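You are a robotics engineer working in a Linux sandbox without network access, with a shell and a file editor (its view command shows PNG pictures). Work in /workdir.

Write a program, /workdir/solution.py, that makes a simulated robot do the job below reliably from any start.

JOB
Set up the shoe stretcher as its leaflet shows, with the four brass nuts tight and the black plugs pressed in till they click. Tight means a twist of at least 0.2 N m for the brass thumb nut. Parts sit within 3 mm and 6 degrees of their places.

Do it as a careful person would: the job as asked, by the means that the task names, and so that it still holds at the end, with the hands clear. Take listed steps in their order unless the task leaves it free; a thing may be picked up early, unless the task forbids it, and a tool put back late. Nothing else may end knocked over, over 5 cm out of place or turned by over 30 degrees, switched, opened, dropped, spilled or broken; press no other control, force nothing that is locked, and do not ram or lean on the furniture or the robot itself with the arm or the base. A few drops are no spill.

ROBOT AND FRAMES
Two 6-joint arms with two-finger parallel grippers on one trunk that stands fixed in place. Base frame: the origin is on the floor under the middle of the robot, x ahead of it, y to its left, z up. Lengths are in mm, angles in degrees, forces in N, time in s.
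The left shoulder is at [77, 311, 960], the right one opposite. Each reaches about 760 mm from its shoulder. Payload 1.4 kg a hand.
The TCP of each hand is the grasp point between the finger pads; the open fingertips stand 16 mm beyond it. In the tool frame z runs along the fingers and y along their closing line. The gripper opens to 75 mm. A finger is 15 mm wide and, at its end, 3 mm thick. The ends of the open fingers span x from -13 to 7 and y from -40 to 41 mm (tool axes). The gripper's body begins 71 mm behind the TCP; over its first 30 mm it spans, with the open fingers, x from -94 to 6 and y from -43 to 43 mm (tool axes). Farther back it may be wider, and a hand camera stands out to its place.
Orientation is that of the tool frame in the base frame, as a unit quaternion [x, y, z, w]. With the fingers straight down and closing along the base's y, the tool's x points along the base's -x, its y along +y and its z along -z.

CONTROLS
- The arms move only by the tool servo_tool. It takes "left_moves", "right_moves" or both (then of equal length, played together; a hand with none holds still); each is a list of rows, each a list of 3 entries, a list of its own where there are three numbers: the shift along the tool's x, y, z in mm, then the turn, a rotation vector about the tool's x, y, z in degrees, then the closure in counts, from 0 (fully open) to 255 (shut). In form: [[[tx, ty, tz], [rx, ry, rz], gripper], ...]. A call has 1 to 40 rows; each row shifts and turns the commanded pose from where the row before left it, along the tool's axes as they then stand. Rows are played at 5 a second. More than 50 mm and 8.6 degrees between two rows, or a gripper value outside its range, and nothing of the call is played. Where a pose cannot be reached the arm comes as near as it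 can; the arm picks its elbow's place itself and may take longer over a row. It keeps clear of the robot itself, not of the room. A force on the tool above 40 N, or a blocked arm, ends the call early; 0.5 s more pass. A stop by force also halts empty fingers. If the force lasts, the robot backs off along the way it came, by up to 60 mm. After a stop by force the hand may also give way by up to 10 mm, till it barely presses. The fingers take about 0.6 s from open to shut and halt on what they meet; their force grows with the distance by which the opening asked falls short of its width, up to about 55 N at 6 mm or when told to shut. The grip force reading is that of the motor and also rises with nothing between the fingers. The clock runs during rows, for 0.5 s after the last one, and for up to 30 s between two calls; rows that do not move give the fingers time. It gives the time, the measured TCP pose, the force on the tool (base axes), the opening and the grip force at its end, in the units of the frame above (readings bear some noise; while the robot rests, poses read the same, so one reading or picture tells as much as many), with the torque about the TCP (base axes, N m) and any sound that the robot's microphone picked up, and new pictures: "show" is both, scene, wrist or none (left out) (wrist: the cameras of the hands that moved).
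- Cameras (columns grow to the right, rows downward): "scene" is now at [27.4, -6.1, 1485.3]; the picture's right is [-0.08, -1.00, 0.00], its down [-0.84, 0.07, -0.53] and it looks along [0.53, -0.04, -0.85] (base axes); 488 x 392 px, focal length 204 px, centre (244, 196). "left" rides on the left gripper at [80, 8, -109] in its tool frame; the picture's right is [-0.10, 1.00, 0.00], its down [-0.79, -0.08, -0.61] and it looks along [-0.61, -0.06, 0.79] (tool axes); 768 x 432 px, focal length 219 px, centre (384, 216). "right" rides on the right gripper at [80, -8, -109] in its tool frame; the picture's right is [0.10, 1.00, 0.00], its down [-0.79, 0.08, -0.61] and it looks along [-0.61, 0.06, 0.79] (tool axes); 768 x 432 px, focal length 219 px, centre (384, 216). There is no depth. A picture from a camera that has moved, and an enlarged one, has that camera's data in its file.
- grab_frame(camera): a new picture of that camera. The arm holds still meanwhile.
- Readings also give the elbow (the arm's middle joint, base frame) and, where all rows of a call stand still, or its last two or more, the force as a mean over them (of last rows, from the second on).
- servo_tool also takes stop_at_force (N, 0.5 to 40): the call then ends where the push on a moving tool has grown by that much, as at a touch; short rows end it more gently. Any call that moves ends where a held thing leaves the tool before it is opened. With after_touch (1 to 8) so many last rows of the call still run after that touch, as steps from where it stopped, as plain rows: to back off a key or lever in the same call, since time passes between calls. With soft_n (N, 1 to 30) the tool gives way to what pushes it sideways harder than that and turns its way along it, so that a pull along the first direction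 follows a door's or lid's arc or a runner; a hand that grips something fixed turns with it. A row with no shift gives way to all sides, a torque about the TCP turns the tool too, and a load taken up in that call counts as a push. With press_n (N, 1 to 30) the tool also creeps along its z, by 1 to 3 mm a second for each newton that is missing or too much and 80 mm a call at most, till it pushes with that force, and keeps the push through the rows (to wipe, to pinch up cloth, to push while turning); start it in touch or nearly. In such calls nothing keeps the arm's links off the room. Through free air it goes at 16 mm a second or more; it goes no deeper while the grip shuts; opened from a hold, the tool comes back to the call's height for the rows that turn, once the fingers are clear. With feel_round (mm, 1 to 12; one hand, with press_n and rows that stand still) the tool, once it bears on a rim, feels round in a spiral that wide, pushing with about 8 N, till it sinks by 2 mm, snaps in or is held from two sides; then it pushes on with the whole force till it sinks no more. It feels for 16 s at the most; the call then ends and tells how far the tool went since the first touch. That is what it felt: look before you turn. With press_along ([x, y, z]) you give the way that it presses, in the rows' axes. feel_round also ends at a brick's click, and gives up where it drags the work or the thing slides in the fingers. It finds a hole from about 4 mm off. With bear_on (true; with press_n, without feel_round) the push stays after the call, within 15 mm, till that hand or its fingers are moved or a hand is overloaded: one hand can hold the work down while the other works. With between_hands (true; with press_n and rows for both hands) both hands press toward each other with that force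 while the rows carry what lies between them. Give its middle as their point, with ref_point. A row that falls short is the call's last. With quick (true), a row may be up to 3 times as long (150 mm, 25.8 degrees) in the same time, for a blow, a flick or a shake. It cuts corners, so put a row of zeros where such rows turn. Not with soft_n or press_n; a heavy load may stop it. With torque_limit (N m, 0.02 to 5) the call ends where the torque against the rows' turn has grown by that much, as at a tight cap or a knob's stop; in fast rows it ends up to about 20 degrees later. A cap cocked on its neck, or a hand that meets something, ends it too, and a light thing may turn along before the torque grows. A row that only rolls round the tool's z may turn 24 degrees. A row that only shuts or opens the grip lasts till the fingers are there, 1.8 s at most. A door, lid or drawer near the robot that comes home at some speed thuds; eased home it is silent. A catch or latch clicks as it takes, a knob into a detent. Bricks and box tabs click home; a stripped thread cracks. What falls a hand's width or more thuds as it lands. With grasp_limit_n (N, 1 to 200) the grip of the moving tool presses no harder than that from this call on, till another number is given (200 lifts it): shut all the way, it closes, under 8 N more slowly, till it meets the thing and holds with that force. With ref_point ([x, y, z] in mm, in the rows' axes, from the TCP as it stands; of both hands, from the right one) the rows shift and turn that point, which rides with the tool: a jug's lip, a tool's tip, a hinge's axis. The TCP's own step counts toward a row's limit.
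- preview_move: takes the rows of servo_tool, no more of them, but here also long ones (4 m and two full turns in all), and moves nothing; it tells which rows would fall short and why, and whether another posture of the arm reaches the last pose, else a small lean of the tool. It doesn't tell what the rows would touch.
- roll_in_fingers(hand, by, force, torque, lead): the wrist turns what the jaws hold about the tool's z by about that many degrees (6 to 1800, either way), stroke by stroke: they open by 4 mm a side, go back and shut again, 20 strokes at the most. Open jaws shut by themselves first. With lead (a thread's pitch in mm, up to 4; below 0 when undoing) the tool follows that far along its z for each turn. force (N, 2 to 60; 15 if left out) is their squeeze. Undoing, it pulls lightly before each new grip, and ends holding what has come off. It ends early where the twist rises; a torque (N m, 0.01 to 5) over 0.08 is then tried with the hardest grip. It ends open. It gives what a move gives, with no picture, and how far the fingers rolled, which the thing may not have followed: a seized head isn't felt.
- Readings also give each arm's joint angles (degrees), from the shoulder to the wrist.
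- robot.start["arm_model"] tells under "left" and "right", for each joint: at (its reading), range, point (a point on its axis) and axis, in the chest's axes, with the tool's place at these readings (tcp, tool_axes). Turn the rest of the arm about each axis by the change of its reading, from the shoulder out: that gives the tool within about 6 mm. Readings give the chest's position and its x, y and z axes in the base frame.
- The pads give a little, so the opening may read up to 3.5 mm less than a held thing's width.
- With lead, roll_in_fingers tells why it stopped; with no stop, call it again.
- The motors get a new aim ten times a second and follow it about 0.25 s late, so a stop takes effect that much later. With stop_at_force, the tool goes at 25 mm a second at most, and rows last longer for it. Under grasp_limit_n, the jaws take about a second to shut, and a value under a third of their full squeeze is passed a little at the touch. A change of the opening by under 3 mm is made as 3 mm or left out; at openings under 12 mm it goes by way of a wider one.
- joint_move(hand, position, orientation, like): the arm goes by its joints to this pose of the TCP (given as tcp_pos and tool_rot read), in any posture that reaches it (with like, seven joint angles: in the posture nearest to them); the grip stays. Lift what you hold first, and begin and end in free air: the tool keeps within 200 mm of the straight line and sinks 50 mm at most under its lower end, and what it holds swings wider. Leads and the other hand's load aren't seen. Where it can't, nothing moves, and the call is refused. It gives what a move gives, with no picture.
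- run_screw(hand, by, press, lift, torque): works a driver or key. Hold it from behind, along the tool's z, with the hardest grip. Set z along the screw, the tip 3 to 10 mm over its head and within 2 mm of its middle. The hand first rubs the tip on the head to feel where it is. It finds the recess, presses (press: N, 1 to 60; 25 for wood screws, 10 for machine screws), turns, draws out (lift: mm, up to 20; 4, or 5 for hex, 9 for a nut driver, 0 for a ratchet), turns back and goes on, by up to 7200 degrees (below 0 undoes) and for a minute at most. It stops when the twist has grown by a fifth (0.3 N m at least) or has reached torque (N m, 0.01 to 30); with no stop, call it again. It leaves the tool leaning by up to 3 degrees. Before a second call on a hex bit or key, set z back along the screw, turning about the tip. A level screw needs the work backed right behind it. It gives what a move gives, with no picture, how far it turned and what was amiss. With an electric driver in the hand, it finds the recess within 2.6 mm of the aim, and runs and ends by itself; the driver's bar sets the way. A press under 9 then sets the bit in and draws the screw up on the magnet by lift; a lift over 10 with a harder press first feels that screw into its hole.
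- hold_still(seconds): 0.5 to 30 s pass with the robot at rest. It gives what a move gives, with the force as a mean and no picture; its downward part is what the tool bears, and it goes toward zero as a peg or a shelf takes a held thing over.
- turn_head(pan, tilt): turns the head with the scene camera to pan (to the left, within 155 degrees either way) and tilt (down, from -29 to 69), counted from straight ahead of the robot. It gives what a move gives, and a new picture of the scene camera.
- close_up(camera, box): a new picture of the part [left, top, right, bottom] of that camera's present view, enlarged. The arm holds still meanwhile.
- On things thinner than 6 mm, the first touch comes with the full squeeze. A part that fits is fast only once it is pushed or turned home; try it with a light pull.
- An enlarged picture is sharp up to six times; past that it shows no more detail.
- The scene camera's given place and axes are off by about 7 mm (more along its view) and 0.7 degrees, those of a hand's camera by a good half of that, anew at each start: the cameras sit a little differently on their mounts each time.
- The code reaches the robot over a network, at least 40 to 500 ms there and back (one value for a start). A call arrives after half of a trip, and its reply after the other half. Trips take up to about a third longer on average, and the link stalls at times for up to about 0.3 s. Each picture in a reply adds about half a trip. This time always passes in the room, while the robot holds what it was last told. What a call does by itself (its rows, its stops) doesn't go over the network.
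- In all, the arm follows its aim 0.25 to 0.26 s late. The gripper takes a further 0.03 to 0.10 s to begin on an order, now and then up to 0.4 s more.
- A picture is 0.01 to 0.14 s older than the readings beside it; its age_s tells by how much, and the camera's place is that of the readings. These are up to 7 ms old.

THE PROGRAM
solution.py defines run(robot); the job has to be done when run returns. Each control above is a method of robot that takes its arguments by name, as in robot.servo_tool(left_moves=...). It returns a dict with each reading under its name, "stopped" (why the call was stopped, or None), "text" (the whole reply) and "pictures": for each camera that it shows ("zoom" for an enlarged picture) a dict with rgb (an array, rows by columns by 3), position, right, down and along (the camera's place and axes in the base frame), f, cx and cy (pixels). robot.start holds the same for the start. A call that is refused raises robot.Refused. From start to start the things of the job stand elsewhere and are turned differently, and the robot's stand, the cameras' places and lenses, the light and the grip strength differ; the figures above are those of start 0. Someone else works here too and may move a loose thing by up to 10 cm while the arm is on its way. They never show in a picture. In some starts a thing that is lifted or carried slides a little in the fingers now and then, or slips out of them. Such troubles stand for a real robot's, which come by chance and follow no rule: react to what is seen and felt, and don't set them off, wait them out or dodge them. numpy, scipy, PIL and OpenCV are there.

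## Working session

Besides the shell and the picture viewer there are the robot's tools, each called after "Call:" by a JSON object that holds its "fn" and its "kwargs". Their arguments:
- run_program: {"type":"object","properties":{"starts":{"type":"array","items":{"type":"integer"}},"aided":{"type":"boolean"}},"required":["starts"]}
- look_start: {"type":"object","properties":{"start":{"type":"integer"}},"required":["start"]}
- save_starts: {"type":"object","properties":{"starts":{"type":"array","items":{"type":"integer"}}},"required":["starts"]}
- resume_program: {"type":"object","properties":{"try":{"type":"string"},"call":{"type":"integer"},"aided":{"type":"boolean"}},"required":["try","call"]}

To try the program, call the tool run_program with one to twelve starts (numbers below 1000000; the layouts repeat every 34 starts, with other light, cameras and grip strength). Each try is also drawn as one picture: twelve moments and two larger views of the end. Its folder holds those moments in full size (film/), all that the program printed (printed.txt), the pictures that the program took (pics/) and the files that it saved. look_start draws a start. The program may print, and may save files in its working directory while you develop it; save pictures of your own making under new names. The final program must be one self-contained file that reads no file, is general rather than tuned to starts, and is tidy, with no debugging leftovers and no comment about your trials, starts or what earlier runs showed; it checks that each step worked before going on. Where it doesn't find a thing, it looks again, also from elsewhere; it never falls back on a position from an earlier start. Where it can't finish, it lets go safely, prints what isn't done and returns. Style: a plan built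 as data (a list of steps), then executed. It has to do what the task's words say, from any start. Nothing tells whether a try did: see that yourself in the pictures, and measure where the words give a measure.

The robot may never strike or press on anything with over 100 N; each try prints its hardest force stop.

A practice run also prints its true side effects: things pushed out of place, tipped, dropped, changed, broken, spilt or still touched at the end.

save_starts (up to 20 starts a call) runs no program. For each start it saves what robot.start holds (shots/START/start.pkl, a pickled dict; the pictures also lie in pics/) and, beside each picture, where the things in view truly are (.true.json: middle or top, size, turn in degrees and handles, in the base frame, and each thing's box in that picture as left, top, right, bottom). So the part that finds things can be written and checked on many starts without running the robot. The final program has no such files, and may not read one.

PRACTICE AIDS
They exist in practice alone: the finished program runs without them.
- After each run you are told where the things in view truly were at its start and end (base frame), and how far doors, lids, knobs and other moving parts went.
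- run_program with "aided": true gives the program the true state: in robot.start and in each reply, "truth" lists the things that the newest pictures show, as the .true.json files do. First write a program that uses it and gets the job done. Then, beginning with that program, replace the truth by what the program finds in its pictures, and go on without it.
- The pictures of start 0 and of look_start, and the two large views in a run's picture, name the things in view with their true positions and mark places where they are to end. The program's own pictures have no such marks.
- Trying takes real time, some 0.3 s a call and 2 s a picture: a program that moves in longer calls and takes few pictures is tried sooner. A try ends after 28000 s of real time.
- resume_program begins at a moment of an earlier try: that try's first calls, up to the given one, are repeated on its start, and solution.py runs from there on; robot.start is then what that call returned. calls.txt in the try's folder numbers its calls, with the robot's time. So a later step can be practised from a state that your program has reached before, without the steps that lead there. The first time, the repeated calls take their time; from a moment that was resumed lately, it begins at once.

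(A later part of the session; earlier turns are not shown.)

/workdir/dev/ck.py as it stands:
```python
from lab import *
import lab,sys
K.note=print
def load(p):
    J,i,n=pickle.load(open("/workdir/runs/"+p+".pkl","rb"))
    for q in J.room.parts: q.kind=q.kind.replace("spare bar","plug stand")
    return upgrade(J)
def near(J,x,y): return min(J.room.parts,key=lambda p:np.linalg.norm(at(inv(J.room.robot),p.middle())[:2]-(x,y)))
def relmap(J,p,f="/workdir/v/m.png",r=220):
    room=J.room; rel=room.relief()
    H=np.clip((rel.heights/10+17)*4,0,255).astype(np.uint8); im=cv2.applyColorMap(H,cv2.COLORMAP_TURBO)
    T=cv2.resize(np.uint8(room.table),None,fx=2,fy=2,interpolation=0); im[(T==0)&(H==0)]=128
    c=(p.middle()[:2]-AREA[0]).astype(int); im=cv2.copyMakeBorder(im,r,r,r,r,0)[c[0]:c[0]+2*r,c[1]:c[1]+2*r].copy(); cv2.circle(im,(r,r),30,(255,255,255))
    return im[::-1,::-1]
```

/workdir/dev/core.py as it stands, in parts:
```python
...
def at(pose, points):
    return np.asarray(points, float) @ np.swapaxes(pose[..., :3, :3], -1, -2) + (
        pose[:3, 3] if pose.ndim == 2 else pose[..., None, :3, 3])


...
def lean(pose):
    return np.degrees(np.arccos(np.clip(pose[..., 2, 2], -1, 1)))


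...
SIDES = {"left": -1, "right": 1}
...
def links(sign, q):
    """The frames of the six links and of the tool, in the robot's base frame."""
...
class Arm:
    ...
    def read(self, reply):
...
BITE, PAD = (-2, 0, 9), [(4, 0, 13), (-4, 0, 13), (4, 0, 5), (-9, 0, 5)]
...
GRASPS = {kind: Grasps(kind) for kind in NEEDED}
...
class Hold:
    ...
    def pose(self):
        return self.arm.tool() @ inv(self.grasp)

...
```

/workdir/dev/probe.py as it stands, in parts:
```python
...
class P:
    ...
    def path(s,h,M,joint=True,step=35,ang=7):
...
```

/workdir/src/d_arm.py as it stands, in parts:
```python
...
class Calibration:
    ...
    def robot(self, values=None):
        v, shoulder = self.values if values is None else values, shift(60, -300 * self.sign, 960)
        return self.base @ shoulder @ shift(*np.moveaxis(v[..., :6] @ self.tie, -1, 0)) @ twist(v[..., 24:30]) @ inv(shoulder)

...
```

View /workdir/runs/073_start69/film.png

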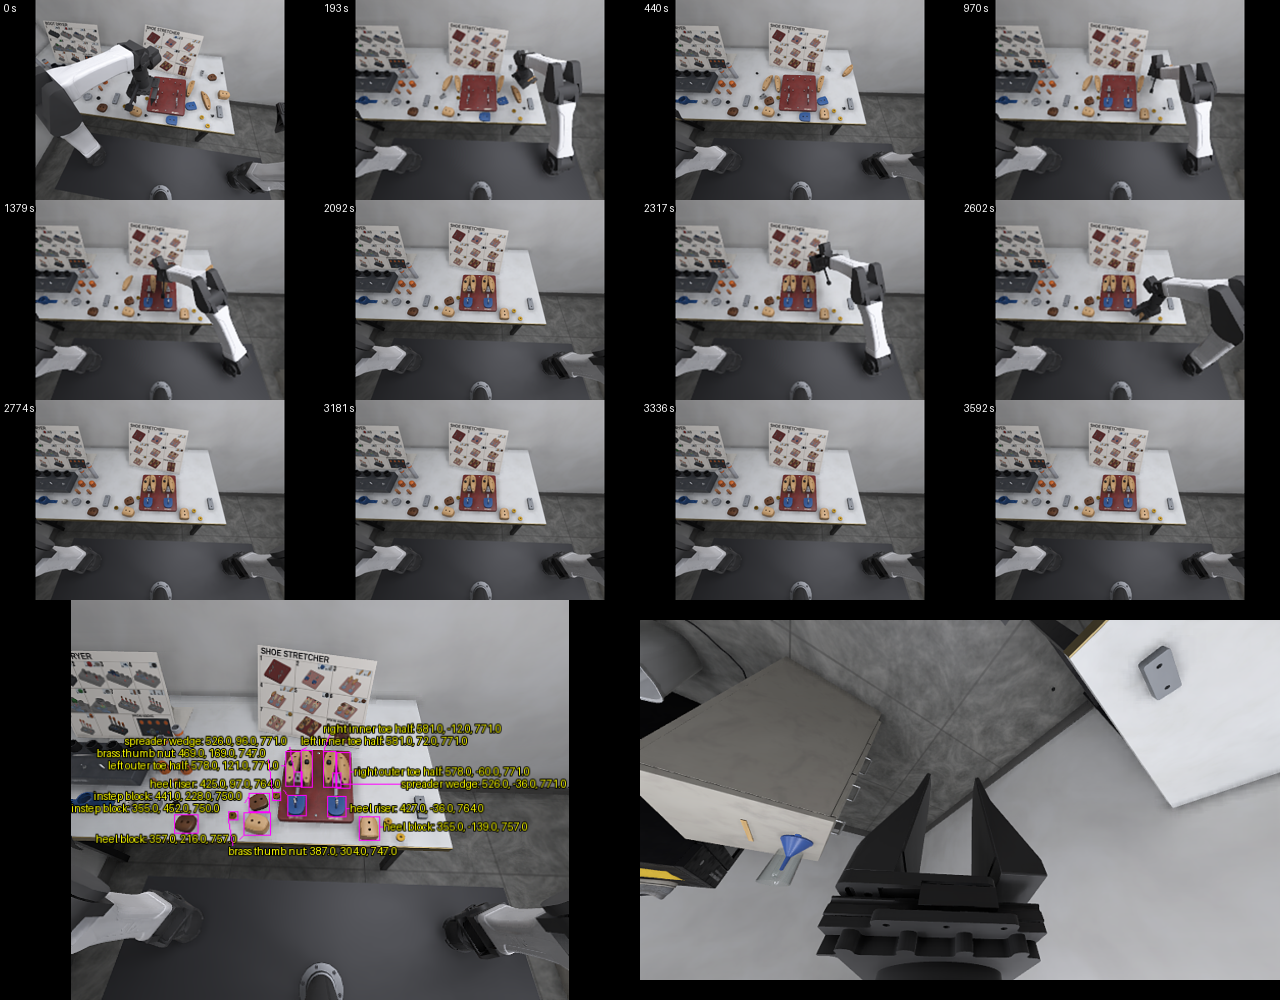

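```bash
cd /workdir && sed -n '57,62p;188,193p' runs/073_start69/calls.txt | cut -c1-200; cat > solution.py <<'E'
import numpy as np, cv2
def run(robot):
    Z=[[0,0,0],[0,0,0],255]
    r=robot.grab_frame(camera="right"); cv2.imwrite("a0.png",r["pictures"]["right"]["rgb"][...,::-1])
    for i,(n,f) in enumerate(((5,6),(5,6),(3,6),(4,12),(4,20),(4,35),(5,200))):
        r=robot.servo_tool(right_moves=[Z]*n,grasp_limit_n=f)
        print(f,r["right_finger_gap"],r["right_finger_force"],r["stopped"],r.get("heard"),r["right_force"])
        if i in (2,6): r=robot.grab_frame(camera="right"); cv2.imwrite(f"a{i}.png",r["pictures"]["right"]["rgb"][...,::-1])
E
grep -n "^6[01] \|^19[01] " runs/073_start69/notes.txt
```

```text
57 121.8 s servo_tool
58 123.7 s servo_tool
59 125.8 s servo_tool
60 128.2 s servo_tool
61 130.1 s servo_tool
62 132.9 s servo_tool
188 417.7 s servo_tool
189 419.9 s servo_tool
190 422.0 s servo_tool
191 424.1 s servo_tool
192 426.0 s servo_tool
193 428.5 s servo_tool
33:60 gripped 0.00 60.09
142:190 sink [-0.2  1.5  1.7] [-0.4  1.9 -0.1]
143:191    + {'heard': 'thud, thud'}
144:191 gripped 0.00 40.25
```

Call:
{"fn": "resume_program", "kwargs": {"try": "073_start69", "call": 59}}

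```text
start 69: the program ran to its end; ended at 139 s after 10 calls; force stops 0; side effects: heel right is still touched; picture: runs/074_start69/film.png
truly, at the start (base frame, mm): left outer toe half middle [597.0, 266.0, 753.0], turned -98.0 degrees; left inner toe half middle [592.0, 188.0, 753.0], turned -83.0 degrees; spreader wedge middle [473.0, 276.0, 753.0], turned 43.0 degrees; instep block middle [355.0, 452.0, 750.0], turned -5.0 degrees; heel riser middle [335.0, -16.0, 746.0], turned 180.0 degrees; heel block middle [357.0, 216.0, 757.0], turned -16.0 degrees; right outer toe half middle [515.0, -236.0, 753.0], turned -83.0 degrees; right inner toe half middle [601.0, -128.0, 753.0], turned -100.0 degrees; spreader wedge middle [761.0, -217.0, 753.0], turned 83.0 degrees; instep block middle [733.0, -294.0, 750.0], turned 24.0 degrees; heel riser middle [454.0, -134.0, 746.0], turned -161.0 degrees; heel block middle [572.0, -361.0, 757.0], turned -3.0 degrees; pressure plug middle [342.0, 149.0, 749.0], turned 177.0 degrees; pressure plug middle [687.0, 360.0, 749.0], turned 82.0 degrees; brass thumb nut middle [387.0, 304.0, 747.0], turned -24.0 degrees; brass thumb nut middle [469.0, 169.0, 747.0], turned 61.0 degrees
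truly, at the end (base frame, mm): left outer toe half middle [597.0, 266.0, 753.0], turned -98.0 degrees; left inner toe half middle [592.0, 188.0, 753.0], turned -83.0 degrees; spreader wedge middle [473.0, 276.0, 753.0], turned 43.0 degrees; instep block middle [355.0, 452.0, 750.0], turned -5.0 degrees; heel riser middle [335.0, -16.0, 746.0], turned 180.0 degrees; heel block middle [357.0, 216.0, 757.0], turned -16.0 degrees; right outer toe half middle [515.0, -236.0, 753.0], turned -83.0 degrees; right inner toe half middle [601.0, -128.0, 753.0], turned -100.0 degrees; spreader wedge middle [761.0, -217.0, 753.0], turned 83.0 degrees; instep block middle [733.0, -294.0, 750.0], turned 24.0 degrees; heel riser middle [454.0, -134.0, 746.0], turned -161.0 degrees; heel block middle [572.0, -362.0, 757.0], turned -3.0 degrees; pressure plug middle [342.0, 149.0, 749.0], turned 177.0 degrees; brass thumb nut middle [387.0, 304.0, 747.0], turned -24.0 degrees; brass thumb nut middle [469.0, 169.0, 747.0], turned 61.0 degrees; pressure plug middle [403.0, -272.0, 749.0], turned 151.0 degrees
6 58.4 6.8 None None [-5.2, 2.2, 4.7]
6 58.4 6.9 None None [-4.0, 1.4, 4.3]
6 58.4 6.7 None None [-4.3, 2.1, 4.5]
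12 58.4 10.9 None None [-4.8, 1.7, 4.2]
20 58.0 16.9 None None [-4.7, 1.7, 3.7]
35 57.6 33.6 None None [-5.6, 2.7, 3.5]
200 57.6 57.3 None None [-6.2, 1.7, 4.5]
```

Call:
{"fn": "resume_program", "kwargs": {"try": "073_start69", "call": 190}}

```text
start 69: the program ran to its end; ended at 437 s after 10 calls; force stops 0; side effects: none; picture: runs/075_start69/film.png
truly, at the start (base frame, mm): left outer toe half middle [597.0, 266.0, 753.0], turned -98.0 degrees; left inner toe half middle [592.0, 188.0, 753.0], turned -83.0 degrees; spreader wedge middle [473.0, 276.0, 753.0], turned 43.0 degrees; instep block middle [355.0, 452.0, 750.0], turned -5.0 degrees; heel riser middle [335.0, -16.0, 746.0], turned 180.0 degrees; heel block middle [357.0, 216.0, 757.0], turned -16.0 degrees; right outer toe half middle [515.0, -236.0, 753.0], turned -83.0 degrees; right inner toe half middle [601.0, -128.0, 753.0], turned -100.0 degrees; spreader wedge middle [761.0, -217.0, 753.0], turned 83.0 degrees; instep block middle [733.0, -294.0, 750.0], turned 24.0 degrees; heel riser middle [454.0, -134.0, 746.0], turned -161.0 degrees; heel block middle [572.0, -361.0, 757.0], turned -3.0 degrees; pressure plug middle [342.0, 149.0, 749.0], turned 177.0 degrees; pressure plug middle [687.0, 360.0, 749.0], turned 82.0 degrees; brass thumb nut middle [387.0, 304.0, 747.0], turned -24.0 degrees; brass thumb nut middle [469.0, 169.0, 747.0], turned 61.0 degrees
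truly, at the end (base frame, mm): left outer toe half middle [597.0, 266.0, 753.0], turned -98.0 degrees; left inner toe half middle [592.0, 188.0, 753.0], turned -83.0 degrees; spreader wedge middle [473.0, 276.0, 753.0], turned 43.0 degrees; instep block middle [355.0, 452.0, 750.0], turned -5.0 degrees; heel riser middle [335.0, -16.0, 746.0], turned 180.0 degrees; heel block middle [357.0, 216.0, 757.0], turned -16.0 degrees; right outer toe half middle [706.0, -333.0, 753.0], turned -127.0 degrees; right inner toe half middle [601.0, -128.0, 753.0], turned -100.0 degrees; spreader wedge middle [751.0, -201.0, 753.0], turned 125.0 degrees; instep block middle [441.0, 228.0, 750.0], turned 30.0 degrees; heel riser middle [454.0, -134.0, 746.0], turned -161.0 degrees; heel block middle [355.0, -139.0, 757.0], turned 90.0 degrees; pressure plug middle [687.0, 360.0, 749.0], turned 82.0 degrees; brass thumb nut middle [387.0, 304.0, 747.0], turned -24.0 degrees; brass thumb nut middle [469.0, 169.0, 747.0], turned 61.0 degrees; brass thumb nut middle [328.0, -239.0, 747.0], turned -111.0 degrees
6 12.0 0.1 stopped in row 5 (right hand): the held thing left the tool; the commanded pose is now the measured one None [-1.6, 1.0, 1.6]
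6 0.0 0.0 None None [-1.3, -0.6, 0.2]
6 0.0 0.1 None None [-0.4, -0.2, -0.4]
12 0.0 0.0 None None [-0.5, -0.8, -0.6]
20 0.0 0.1 None None [-1.0, 0.2, 0.7]
35 0.0 0.0 None None [-0.5, 0.0, -0.1]
200 0.0 0.1 None None [-0.8, -0.6, 0.3]
```

```bash
cd /workdir; grep -B6 -A12 "gripped 0.00" runs/073_start71/notes.txt runs/073_start62/notes.txt runs/062_start42/notes.txt -h | cut -c1-130 | grep -v rival; cd dev; cat > t72.py <<'E'
from ck import *
for kind in ("right outer toe","right inner toe"):
    g=GRASPS[kind]; k=g.firm
    b=at(g.pose[k],[BITE])[:,0]
    print(kind,sorted({(round(x[0]),round(w,2)) for x,w in zip(b,g.width[k])}))
E
python3 t72.py; python3 - <<'E'
import glob,pickle,re,sys,numpy as np
sys.path.insert(0,"/workdir/dev")
from core import *
rows=[]
for d in sorted(glob.glob("/workdir/runs/0[6-9]*_start*")):
    try: N=open(d+"/notes.txt").read().split("\n"); L={r["n"]:r for r in pickle.load(open(d+"/log.pkl","rb"))}
    except Exception: continue
    last=None
    for i,l in enumerate(N):
        m=re.match(r"(\d+) route (.*) (left|right) ([\d.]+|inf) (.*) (True|False|None)$",l)
        if m: last=m
        g=re.match(r"(\d+) gripped ([\d.-]+) ([\d.]+)",l)
        if g and last and int(g[1]) in L and "toe" in last[2]:
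            r=L[int(g[1])]; h=last[3]; T=links(SIDES[h],r["q"][h])[6]
            rows.append((last[2][-9:],float(g[3]),round(180-float(lean(T)))*(1 if T[2,0]<0 else -1),float(g[2]),last[6],d.split("/")[-1]))
import collections
D=collections.defaultdict(list)
for r in rows: D[(r[0],r[1],r[4])].append((r[2],r[3]))
for k in sorted(D): print(k,sorted(D[k])[-14:],len(D[k]))
E
```

```text
242 route right outer toe right 6.36 None True
246 loose right outer toe 0.98 0.92 4.19 0.00 [-0.2 -0.2  0.3]
246 route right outer toe right 6.36 None True
248 sink [-0.2  0.3 -0.7] [0. 0. 0.]
249 sink [-0.7  0.  -1. ] [-0.1  0.1 -0.4]
250 gripped 0.00 42.52
252 TROUBLE fit the outer toe half (right stretcher) the right outer toe was missed
252 route right outer toe right 9.26 None True
255 loose right outer toe 0.00 0.00 0.00 0.00 [ 0. -0. -0.]
257 loose right outer toe 0.00 0.00 0.00 0.00 [-0. -0.  0.]
258 round [(1.98, 0, array([ 1.1, 67.8,  0. ]))]
259 loose right outer toe 0.98 1.00 4.99 0.00 [-0.  0. -0.]
259 route right outer toe right 6.36 None True
262 loose right outer toe 0.98 0.92 4.15 0.00 [-0.  -1.4 -0.2]
--
144 loose wedge 0.89 1.00 5.60 0.00 [-0.6 -2.2  0.3]
144 route wedge right 3.04 None True
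146 sink [-1.2  1.3 -1.7] [0. 0. 0.]
147 sink [2.  0.7 5.4] [-0.7  0.7 -0.9]
149 sink [-0.8 -0.6 -0.9] [0.1 1.  0.5]
150 gripped 0.00 27.20
152 TROUBLE fit the spreader wedge (right stretcher) the wedge was missed
152 route wedge right 6.04 None True
155 loose wedge 0.00 0.00 0.00 0.00 [ 0.  0. -0.]
157 loose wedge 0.00 0.00 0.00 0.00 [-0.  0.  0.]
158 round [(1.85, 0, array([20.3, 48.2,  0. ])), (0.83, 91, array([-121.8,  -22.8,   24.3])), (0.51, 91, array([-37.5,  64.2,   8.
159 loose wedge 0.92 1.00 5.82 0.00 [ 0.6  0.3 -0. ]
159 route wedge right 5.15 None True
162 loose wedge 0.88 1.00 4.92 0.00 [-2.1 -1.3  0.1]
--
232 route left outer toe left 7.23 None True
236 loose left outer toe 0.98 0.88 4.21 0.00 [-1.5  4.1 -0.2]
236 route left outer toe left 7.23 None True
238 sink [-1.7 -0.6 -0.7] [0. 0. 0.]
239 sink [-0.1 -0.9  1.7] [-0.9 -0.4 -0.4]
240 gripped 0.00 42.52
242 TROUBLE fit the outer toe half (left stretcher) the left outer toe was missed
242 route left outer toe left 10.23 None True
245 loose left outer toe 0.00 0.00 0.00 0.00 [-0. -0. -0.]
247 loose left outer toe 0.00 0.00 0.00 0.00 [0. 0. 0.]
248 round [(1.87, 0, array([-36.7, -77.5,   0. ]))]
249 loose left outer toe 0.99 1.00 4.61 0.00 [ 0.1  0.2 -0.1]
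249 route left outer toe left 7.23 None True
252 loose left outer toe 0.98 0.88 4.16 0.00 [2.6 1.7 0.4]
right outer toe [(6, np.float64(40.25)), (34, np.float64(43.2)), (45, np.float64(42.52)), (56, np.float64(41.85))]
right inner toe [(6, np.float64(36.4)), (50, np.float64(41.39)), (62, np.float64(41.47)), (74, np.float64(41.29))]
('inner toe', 27.69, 'True') [(31, 25.4)] 1
('inner toe', 27.8, 'True') [(11, 25.5)] 1
('inner toe', 41.29, 'True') [(17, 41.2), (30, 40.9), (38, 41.2), (39, 41.0)] 4
('inner toe', 41.39, 'True') [(14, 39.4), (15, 39.1), (15, 39.1), (15, 39.3), (15, 39.4), (25, 39.2)] 6
('inner toe', 41.47, 'True') [(38, 40.9), (38, 41.0), (38, 41.0), (41, 40.5), (41, 40.6), (41, 40.8), (41, 41.1), (42, 40.0), (43, 40.7), (44, 40.7), (44, 41.0), (45, 40.9), (47, 40.3), (47, 40.6)] 113
('inner toe', 41.51, 'False') [(55, 38.2)] 1
('inner toe', 41.72, 'False') [(11, 40.8), (25, 40.7), (25, 41.0), (25, 41.0), (26, 40.4), (26, 40.6), (26, 40.8), (26, 40.8), (26, 41.0), (26, 41.0), (27, 41.3), (41, 40.6), (53, 40.6), (53, 41.0)] 17
('inner toe', 41.8, 'False') [(-12, 41.5), (9, 41.3), (24, 41.2)] 3
('inner toe', 43.81, 'False') [(13, 41.6), (13, 41.9), (14, 42.0), (15, 41.9), (17, 42.1), (18, 41.6), (20, 41.5), (29, 40.3)] 8
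('outer toe', 28.19, 'True') [(8, 25.6)] 1
('outer toe', 39.96, 'True') [(50, 28.8), (50, 29.3), (51, 0.0)] 3
('outer toe', 40.25, 'True') [(49, 32.4), (49, 32.6), (49, 32.9), (50, 26.4), (52, 32.4), (53, 0.0), (56, 32.0)] 7
('outer toe', 41.85, 'True') [(14, 41.5)] 1
('outer toe', 42.52, 'True') [(28, 40.9), (28, 41.0), (28, 42.1), (29, 40.9), (30, 0.0), (32, 40.6), (32, 40.6), (34, 40.8), (36, 40.9), (36, 40.9), (38, 40.6), (41, 40.8), (41, 40.9), (47, 41.0)] 142
```

Call:
{"fn": "resume_program", "kwargs": {"try": "073_start71", "call": 249}}

```text
start 71: the program ran to its end; ended at 537 s after 10 calls; force stops 0; side effects: none; picture: runs/076_start71/film.png
truly, at the start (base frame, mm): left outer toe half middle [462.0, 230.0, 753.0], turned -97.0 degrees; left inner toe half middle [440.0, 148.0, 753.0], turned -88.0 degrees; spreader wedge middle [201.0, 284.0, 753.0], turned -59.0 degrees; instep block middle [393.0, 369.0, 750.0], turned -4.0 degrees; heel riser middle [201.0, 176.0, 746.0], turned -146.0 degrees; heel block middle [310.0, 243.0, 757.0], turned 59.0 degrees; right outer toe half middle [443.0, -274.0, 753.0], turned -92.0 degrees; right inner toe half middle [448.0, -208.0, 753.0], turned -90.0 degrees; spreader wedge middle [194.0, -368.0, 753.0], turned -72.0 degrees; instep block middle [403.0, -389.0, 750.0], turned -74.0 degrees; heel riser middle [267.0, -192.0, 746.0], turned 31.0 degrees; heel block middle [245.0, -292.0, 757.0], turned -92.0 degrees; pressure plug middle [279.0, 400.0, 749.0], turned 119.0 degrees; pressure plug middle [591.0, 429.0, 749.0], turned 96.0 degrees; brass thumb nut middle [199.0, -69.0, 747.0], turned 143.0 degrees; brass thumb nut middle [499.0, 298.0, 747.0], turned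 -44.0 degrees
truly, at the end (base frame, mm): left outer toe half middle [428.0, 71.0, 771.0], turned -90.0 degrees; left inner toe half middle [431.0, 23.0, 771.0], turned -91.0 degrees; spreader wedge middle [375.0, 46.0, 771.0], turned -90.0 degrees; instep block middle [393.0, 369.0, 750.0], turned -4.0 degrees; heel riser middle [275.0, -87.0, 764.0], turned -90.0 degrees; heel block middle [310.0, 243.0, 757.0], turned 59.0 degrees; right outer toe half middle [444.0, -207.0, 753.0], turned -96.0 degrees; right inner toe half middle [431.0, -62.0, 771.0], turned -89.0 degrees; spreader wedge middle [375.0, -86.0, 771.0], turned -90.0 degrees; instep block middle [403.0, -389.0, 750.0], turned -74.0 degrees; heel riser middle [275.0, 45.0, 764.0], turned -90.0 degrees; heel block middle [245.0, -292.0, 757.0], turned -92.0 degrees; pressure plug middle [279.0, 400.0, 749.0], turned 119.0 degrees; pressure plug middle [591.0, 429.0, 749.0], turned 96.0 degrees; brass thumb nut middle [199.0, -69.0, 747.0], turned 143.0 degrees; pressure plug middle [387.0, -327.0, 749.0], turned -92.0 degrees
6 0.0 7.7 None None [-0.5, 0.3, 2.8]
6 0.0 8.0 None None [-0.6, 0.0, 3.0]
6 0.0 8.1 None None [-1.9, 0.3, 2.3]
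12 0.0 7.9 None None [-0.7, 0.8, 3.4]
20 0.0 7.3 None None [-1.1, 0.8, 2.9]
35 0.0 7.5 None None [-1.3, -0.8, 2.6]
200 0.0 7.1 None None [-1.9, -0.2, 2.7]
```

Call:
{"fn": "resume_program", "kwargs": {"try": "073_start62", "call": 149}}

```text
start 62: the program ran to its end; ended at 312 s after 10 calls; force stops 0; side effects: none; picture: runs/077_start62/film.png
truly, at the start (base frame, mm): left outer toe half middle [544.0, 194.0, 753.0], turned -90.0 degrees; left inner toe half middle [567.0, 119.0, 753.0], turned -102.0 degrees; spreader wedge middle [573.0, 252.0, 753.0], turned -108.0 degrees; instep block middle [630.0, 334.0, 750.0], turned 77.0 degrees; heel riser middle [280.0, -35.0, 746.0], turned 2.0 degrees; heel block middle [364.0, 113.0, 757.0], turned 72.0 degrees; right outer toe half middle [549.0, -356.0, 753.0], turned -83.0 degrees; right inner toe half middle [538.0, -233.0, 753.0], turned -100.0 degrees; spreader wedge middle [685.0, -451.0, 753.0], turned -90.0 degrees; instep block middle [585.0, -452.0, 750.0], turned -38.0 degrees; heel riser middle [394.0, -233.0, 746.0], turned -94.0 degrees; heel block middle [369.0, -344.0, 757.0], turned -30.0 degrees; pressure plug middle [493.0, 259.0, 749.0], turned -175.0 degrees; pressure plug middle [333.0, 353.0, 749.0], turned -82.0 degrees; brass thumb nut middle [271.0, 87.0, 747.0], turned 49.0 degrees; brass thumb nut middle [442.0, 124.0, 747.0], turned 68.0 degrees
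truly, at the end (base frame, mm): left outer toe half middle [544.0, 194.0, 753.0], turned -90.0 degrees; left inner toe half middle [567.0, 119.0, 753.0], turned -102.0 degrees; spreader wedge middle [475.0, -4.0, 771.0], turned -90.0 degrees; instep block middle [630.0, 334.0, 750.0], turned 77.0 degrees; heel riser middle [376.0, -3.0, 764.0], turned -90.0 degrees; heel block middle [364.0, 113.0, 757.0], turned 72.0 degrees; right outer toe half middle [549.0, -356.0, 753.0], turned -83.0 degrees; right inner toe half middle [538.0, -233.0, 753.0], turned -100.0 degrees; spreader wedge middle [700.0, -403.0, 753.0], turned -93.0 degrees; instep block middle [585.0, -452.0, 750.0], turned -38.0 degrees; heel riser middle [375.0, -135.0, 764.0], turned -90.0 degrees; heel block middle [369.0, -344.0, 757.0], turned -30.0 degrees; pressure plug middle [493.0, 259.0, 749.0], turned -175.0 degrees; pressure plug middle [333.0, 353.0, 749.0], turned -82.0 degrees; brass thumb nut middle [271.0, 87.0, 747.0], turned 49.0 degrees; brass thumb nut middle [442.0, 124.0, 747.0], turned 68.0 degrees
6 0.0 9.9 None None [-6.8, 1.7, 2.4]
6 0.0 9.7 None None [-6.0, 2.0, 2.2]
6 0.0 9.7 None None [-5.1, 2.0, 0.7]
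12 0.0 9.7 None None [-5.2, 0.3, 2.5]
20 0.0 10.0 None None [-4.3, 1.8, 2.4]
35 0.0 10.1 None None [-4.4, 1.2, 2.4]
200 0.0 9.7 None None [-4.6, 1.2, 2.6]
```

```bash
cd /workdir && python3 - <<'E'
import cv2,numpy as np
a=[cv2.imread(f"runs/075_start69/a{i}.png")[150:432,234:534] for i in (0,2)]
cv2.imwrite("v/m.png",cv2.resize(np.hstack(a),None,fx=2.2,fy=2.2,interpolation=cv2.INTER_CUBIC))
E
```

```text
(no output)
```

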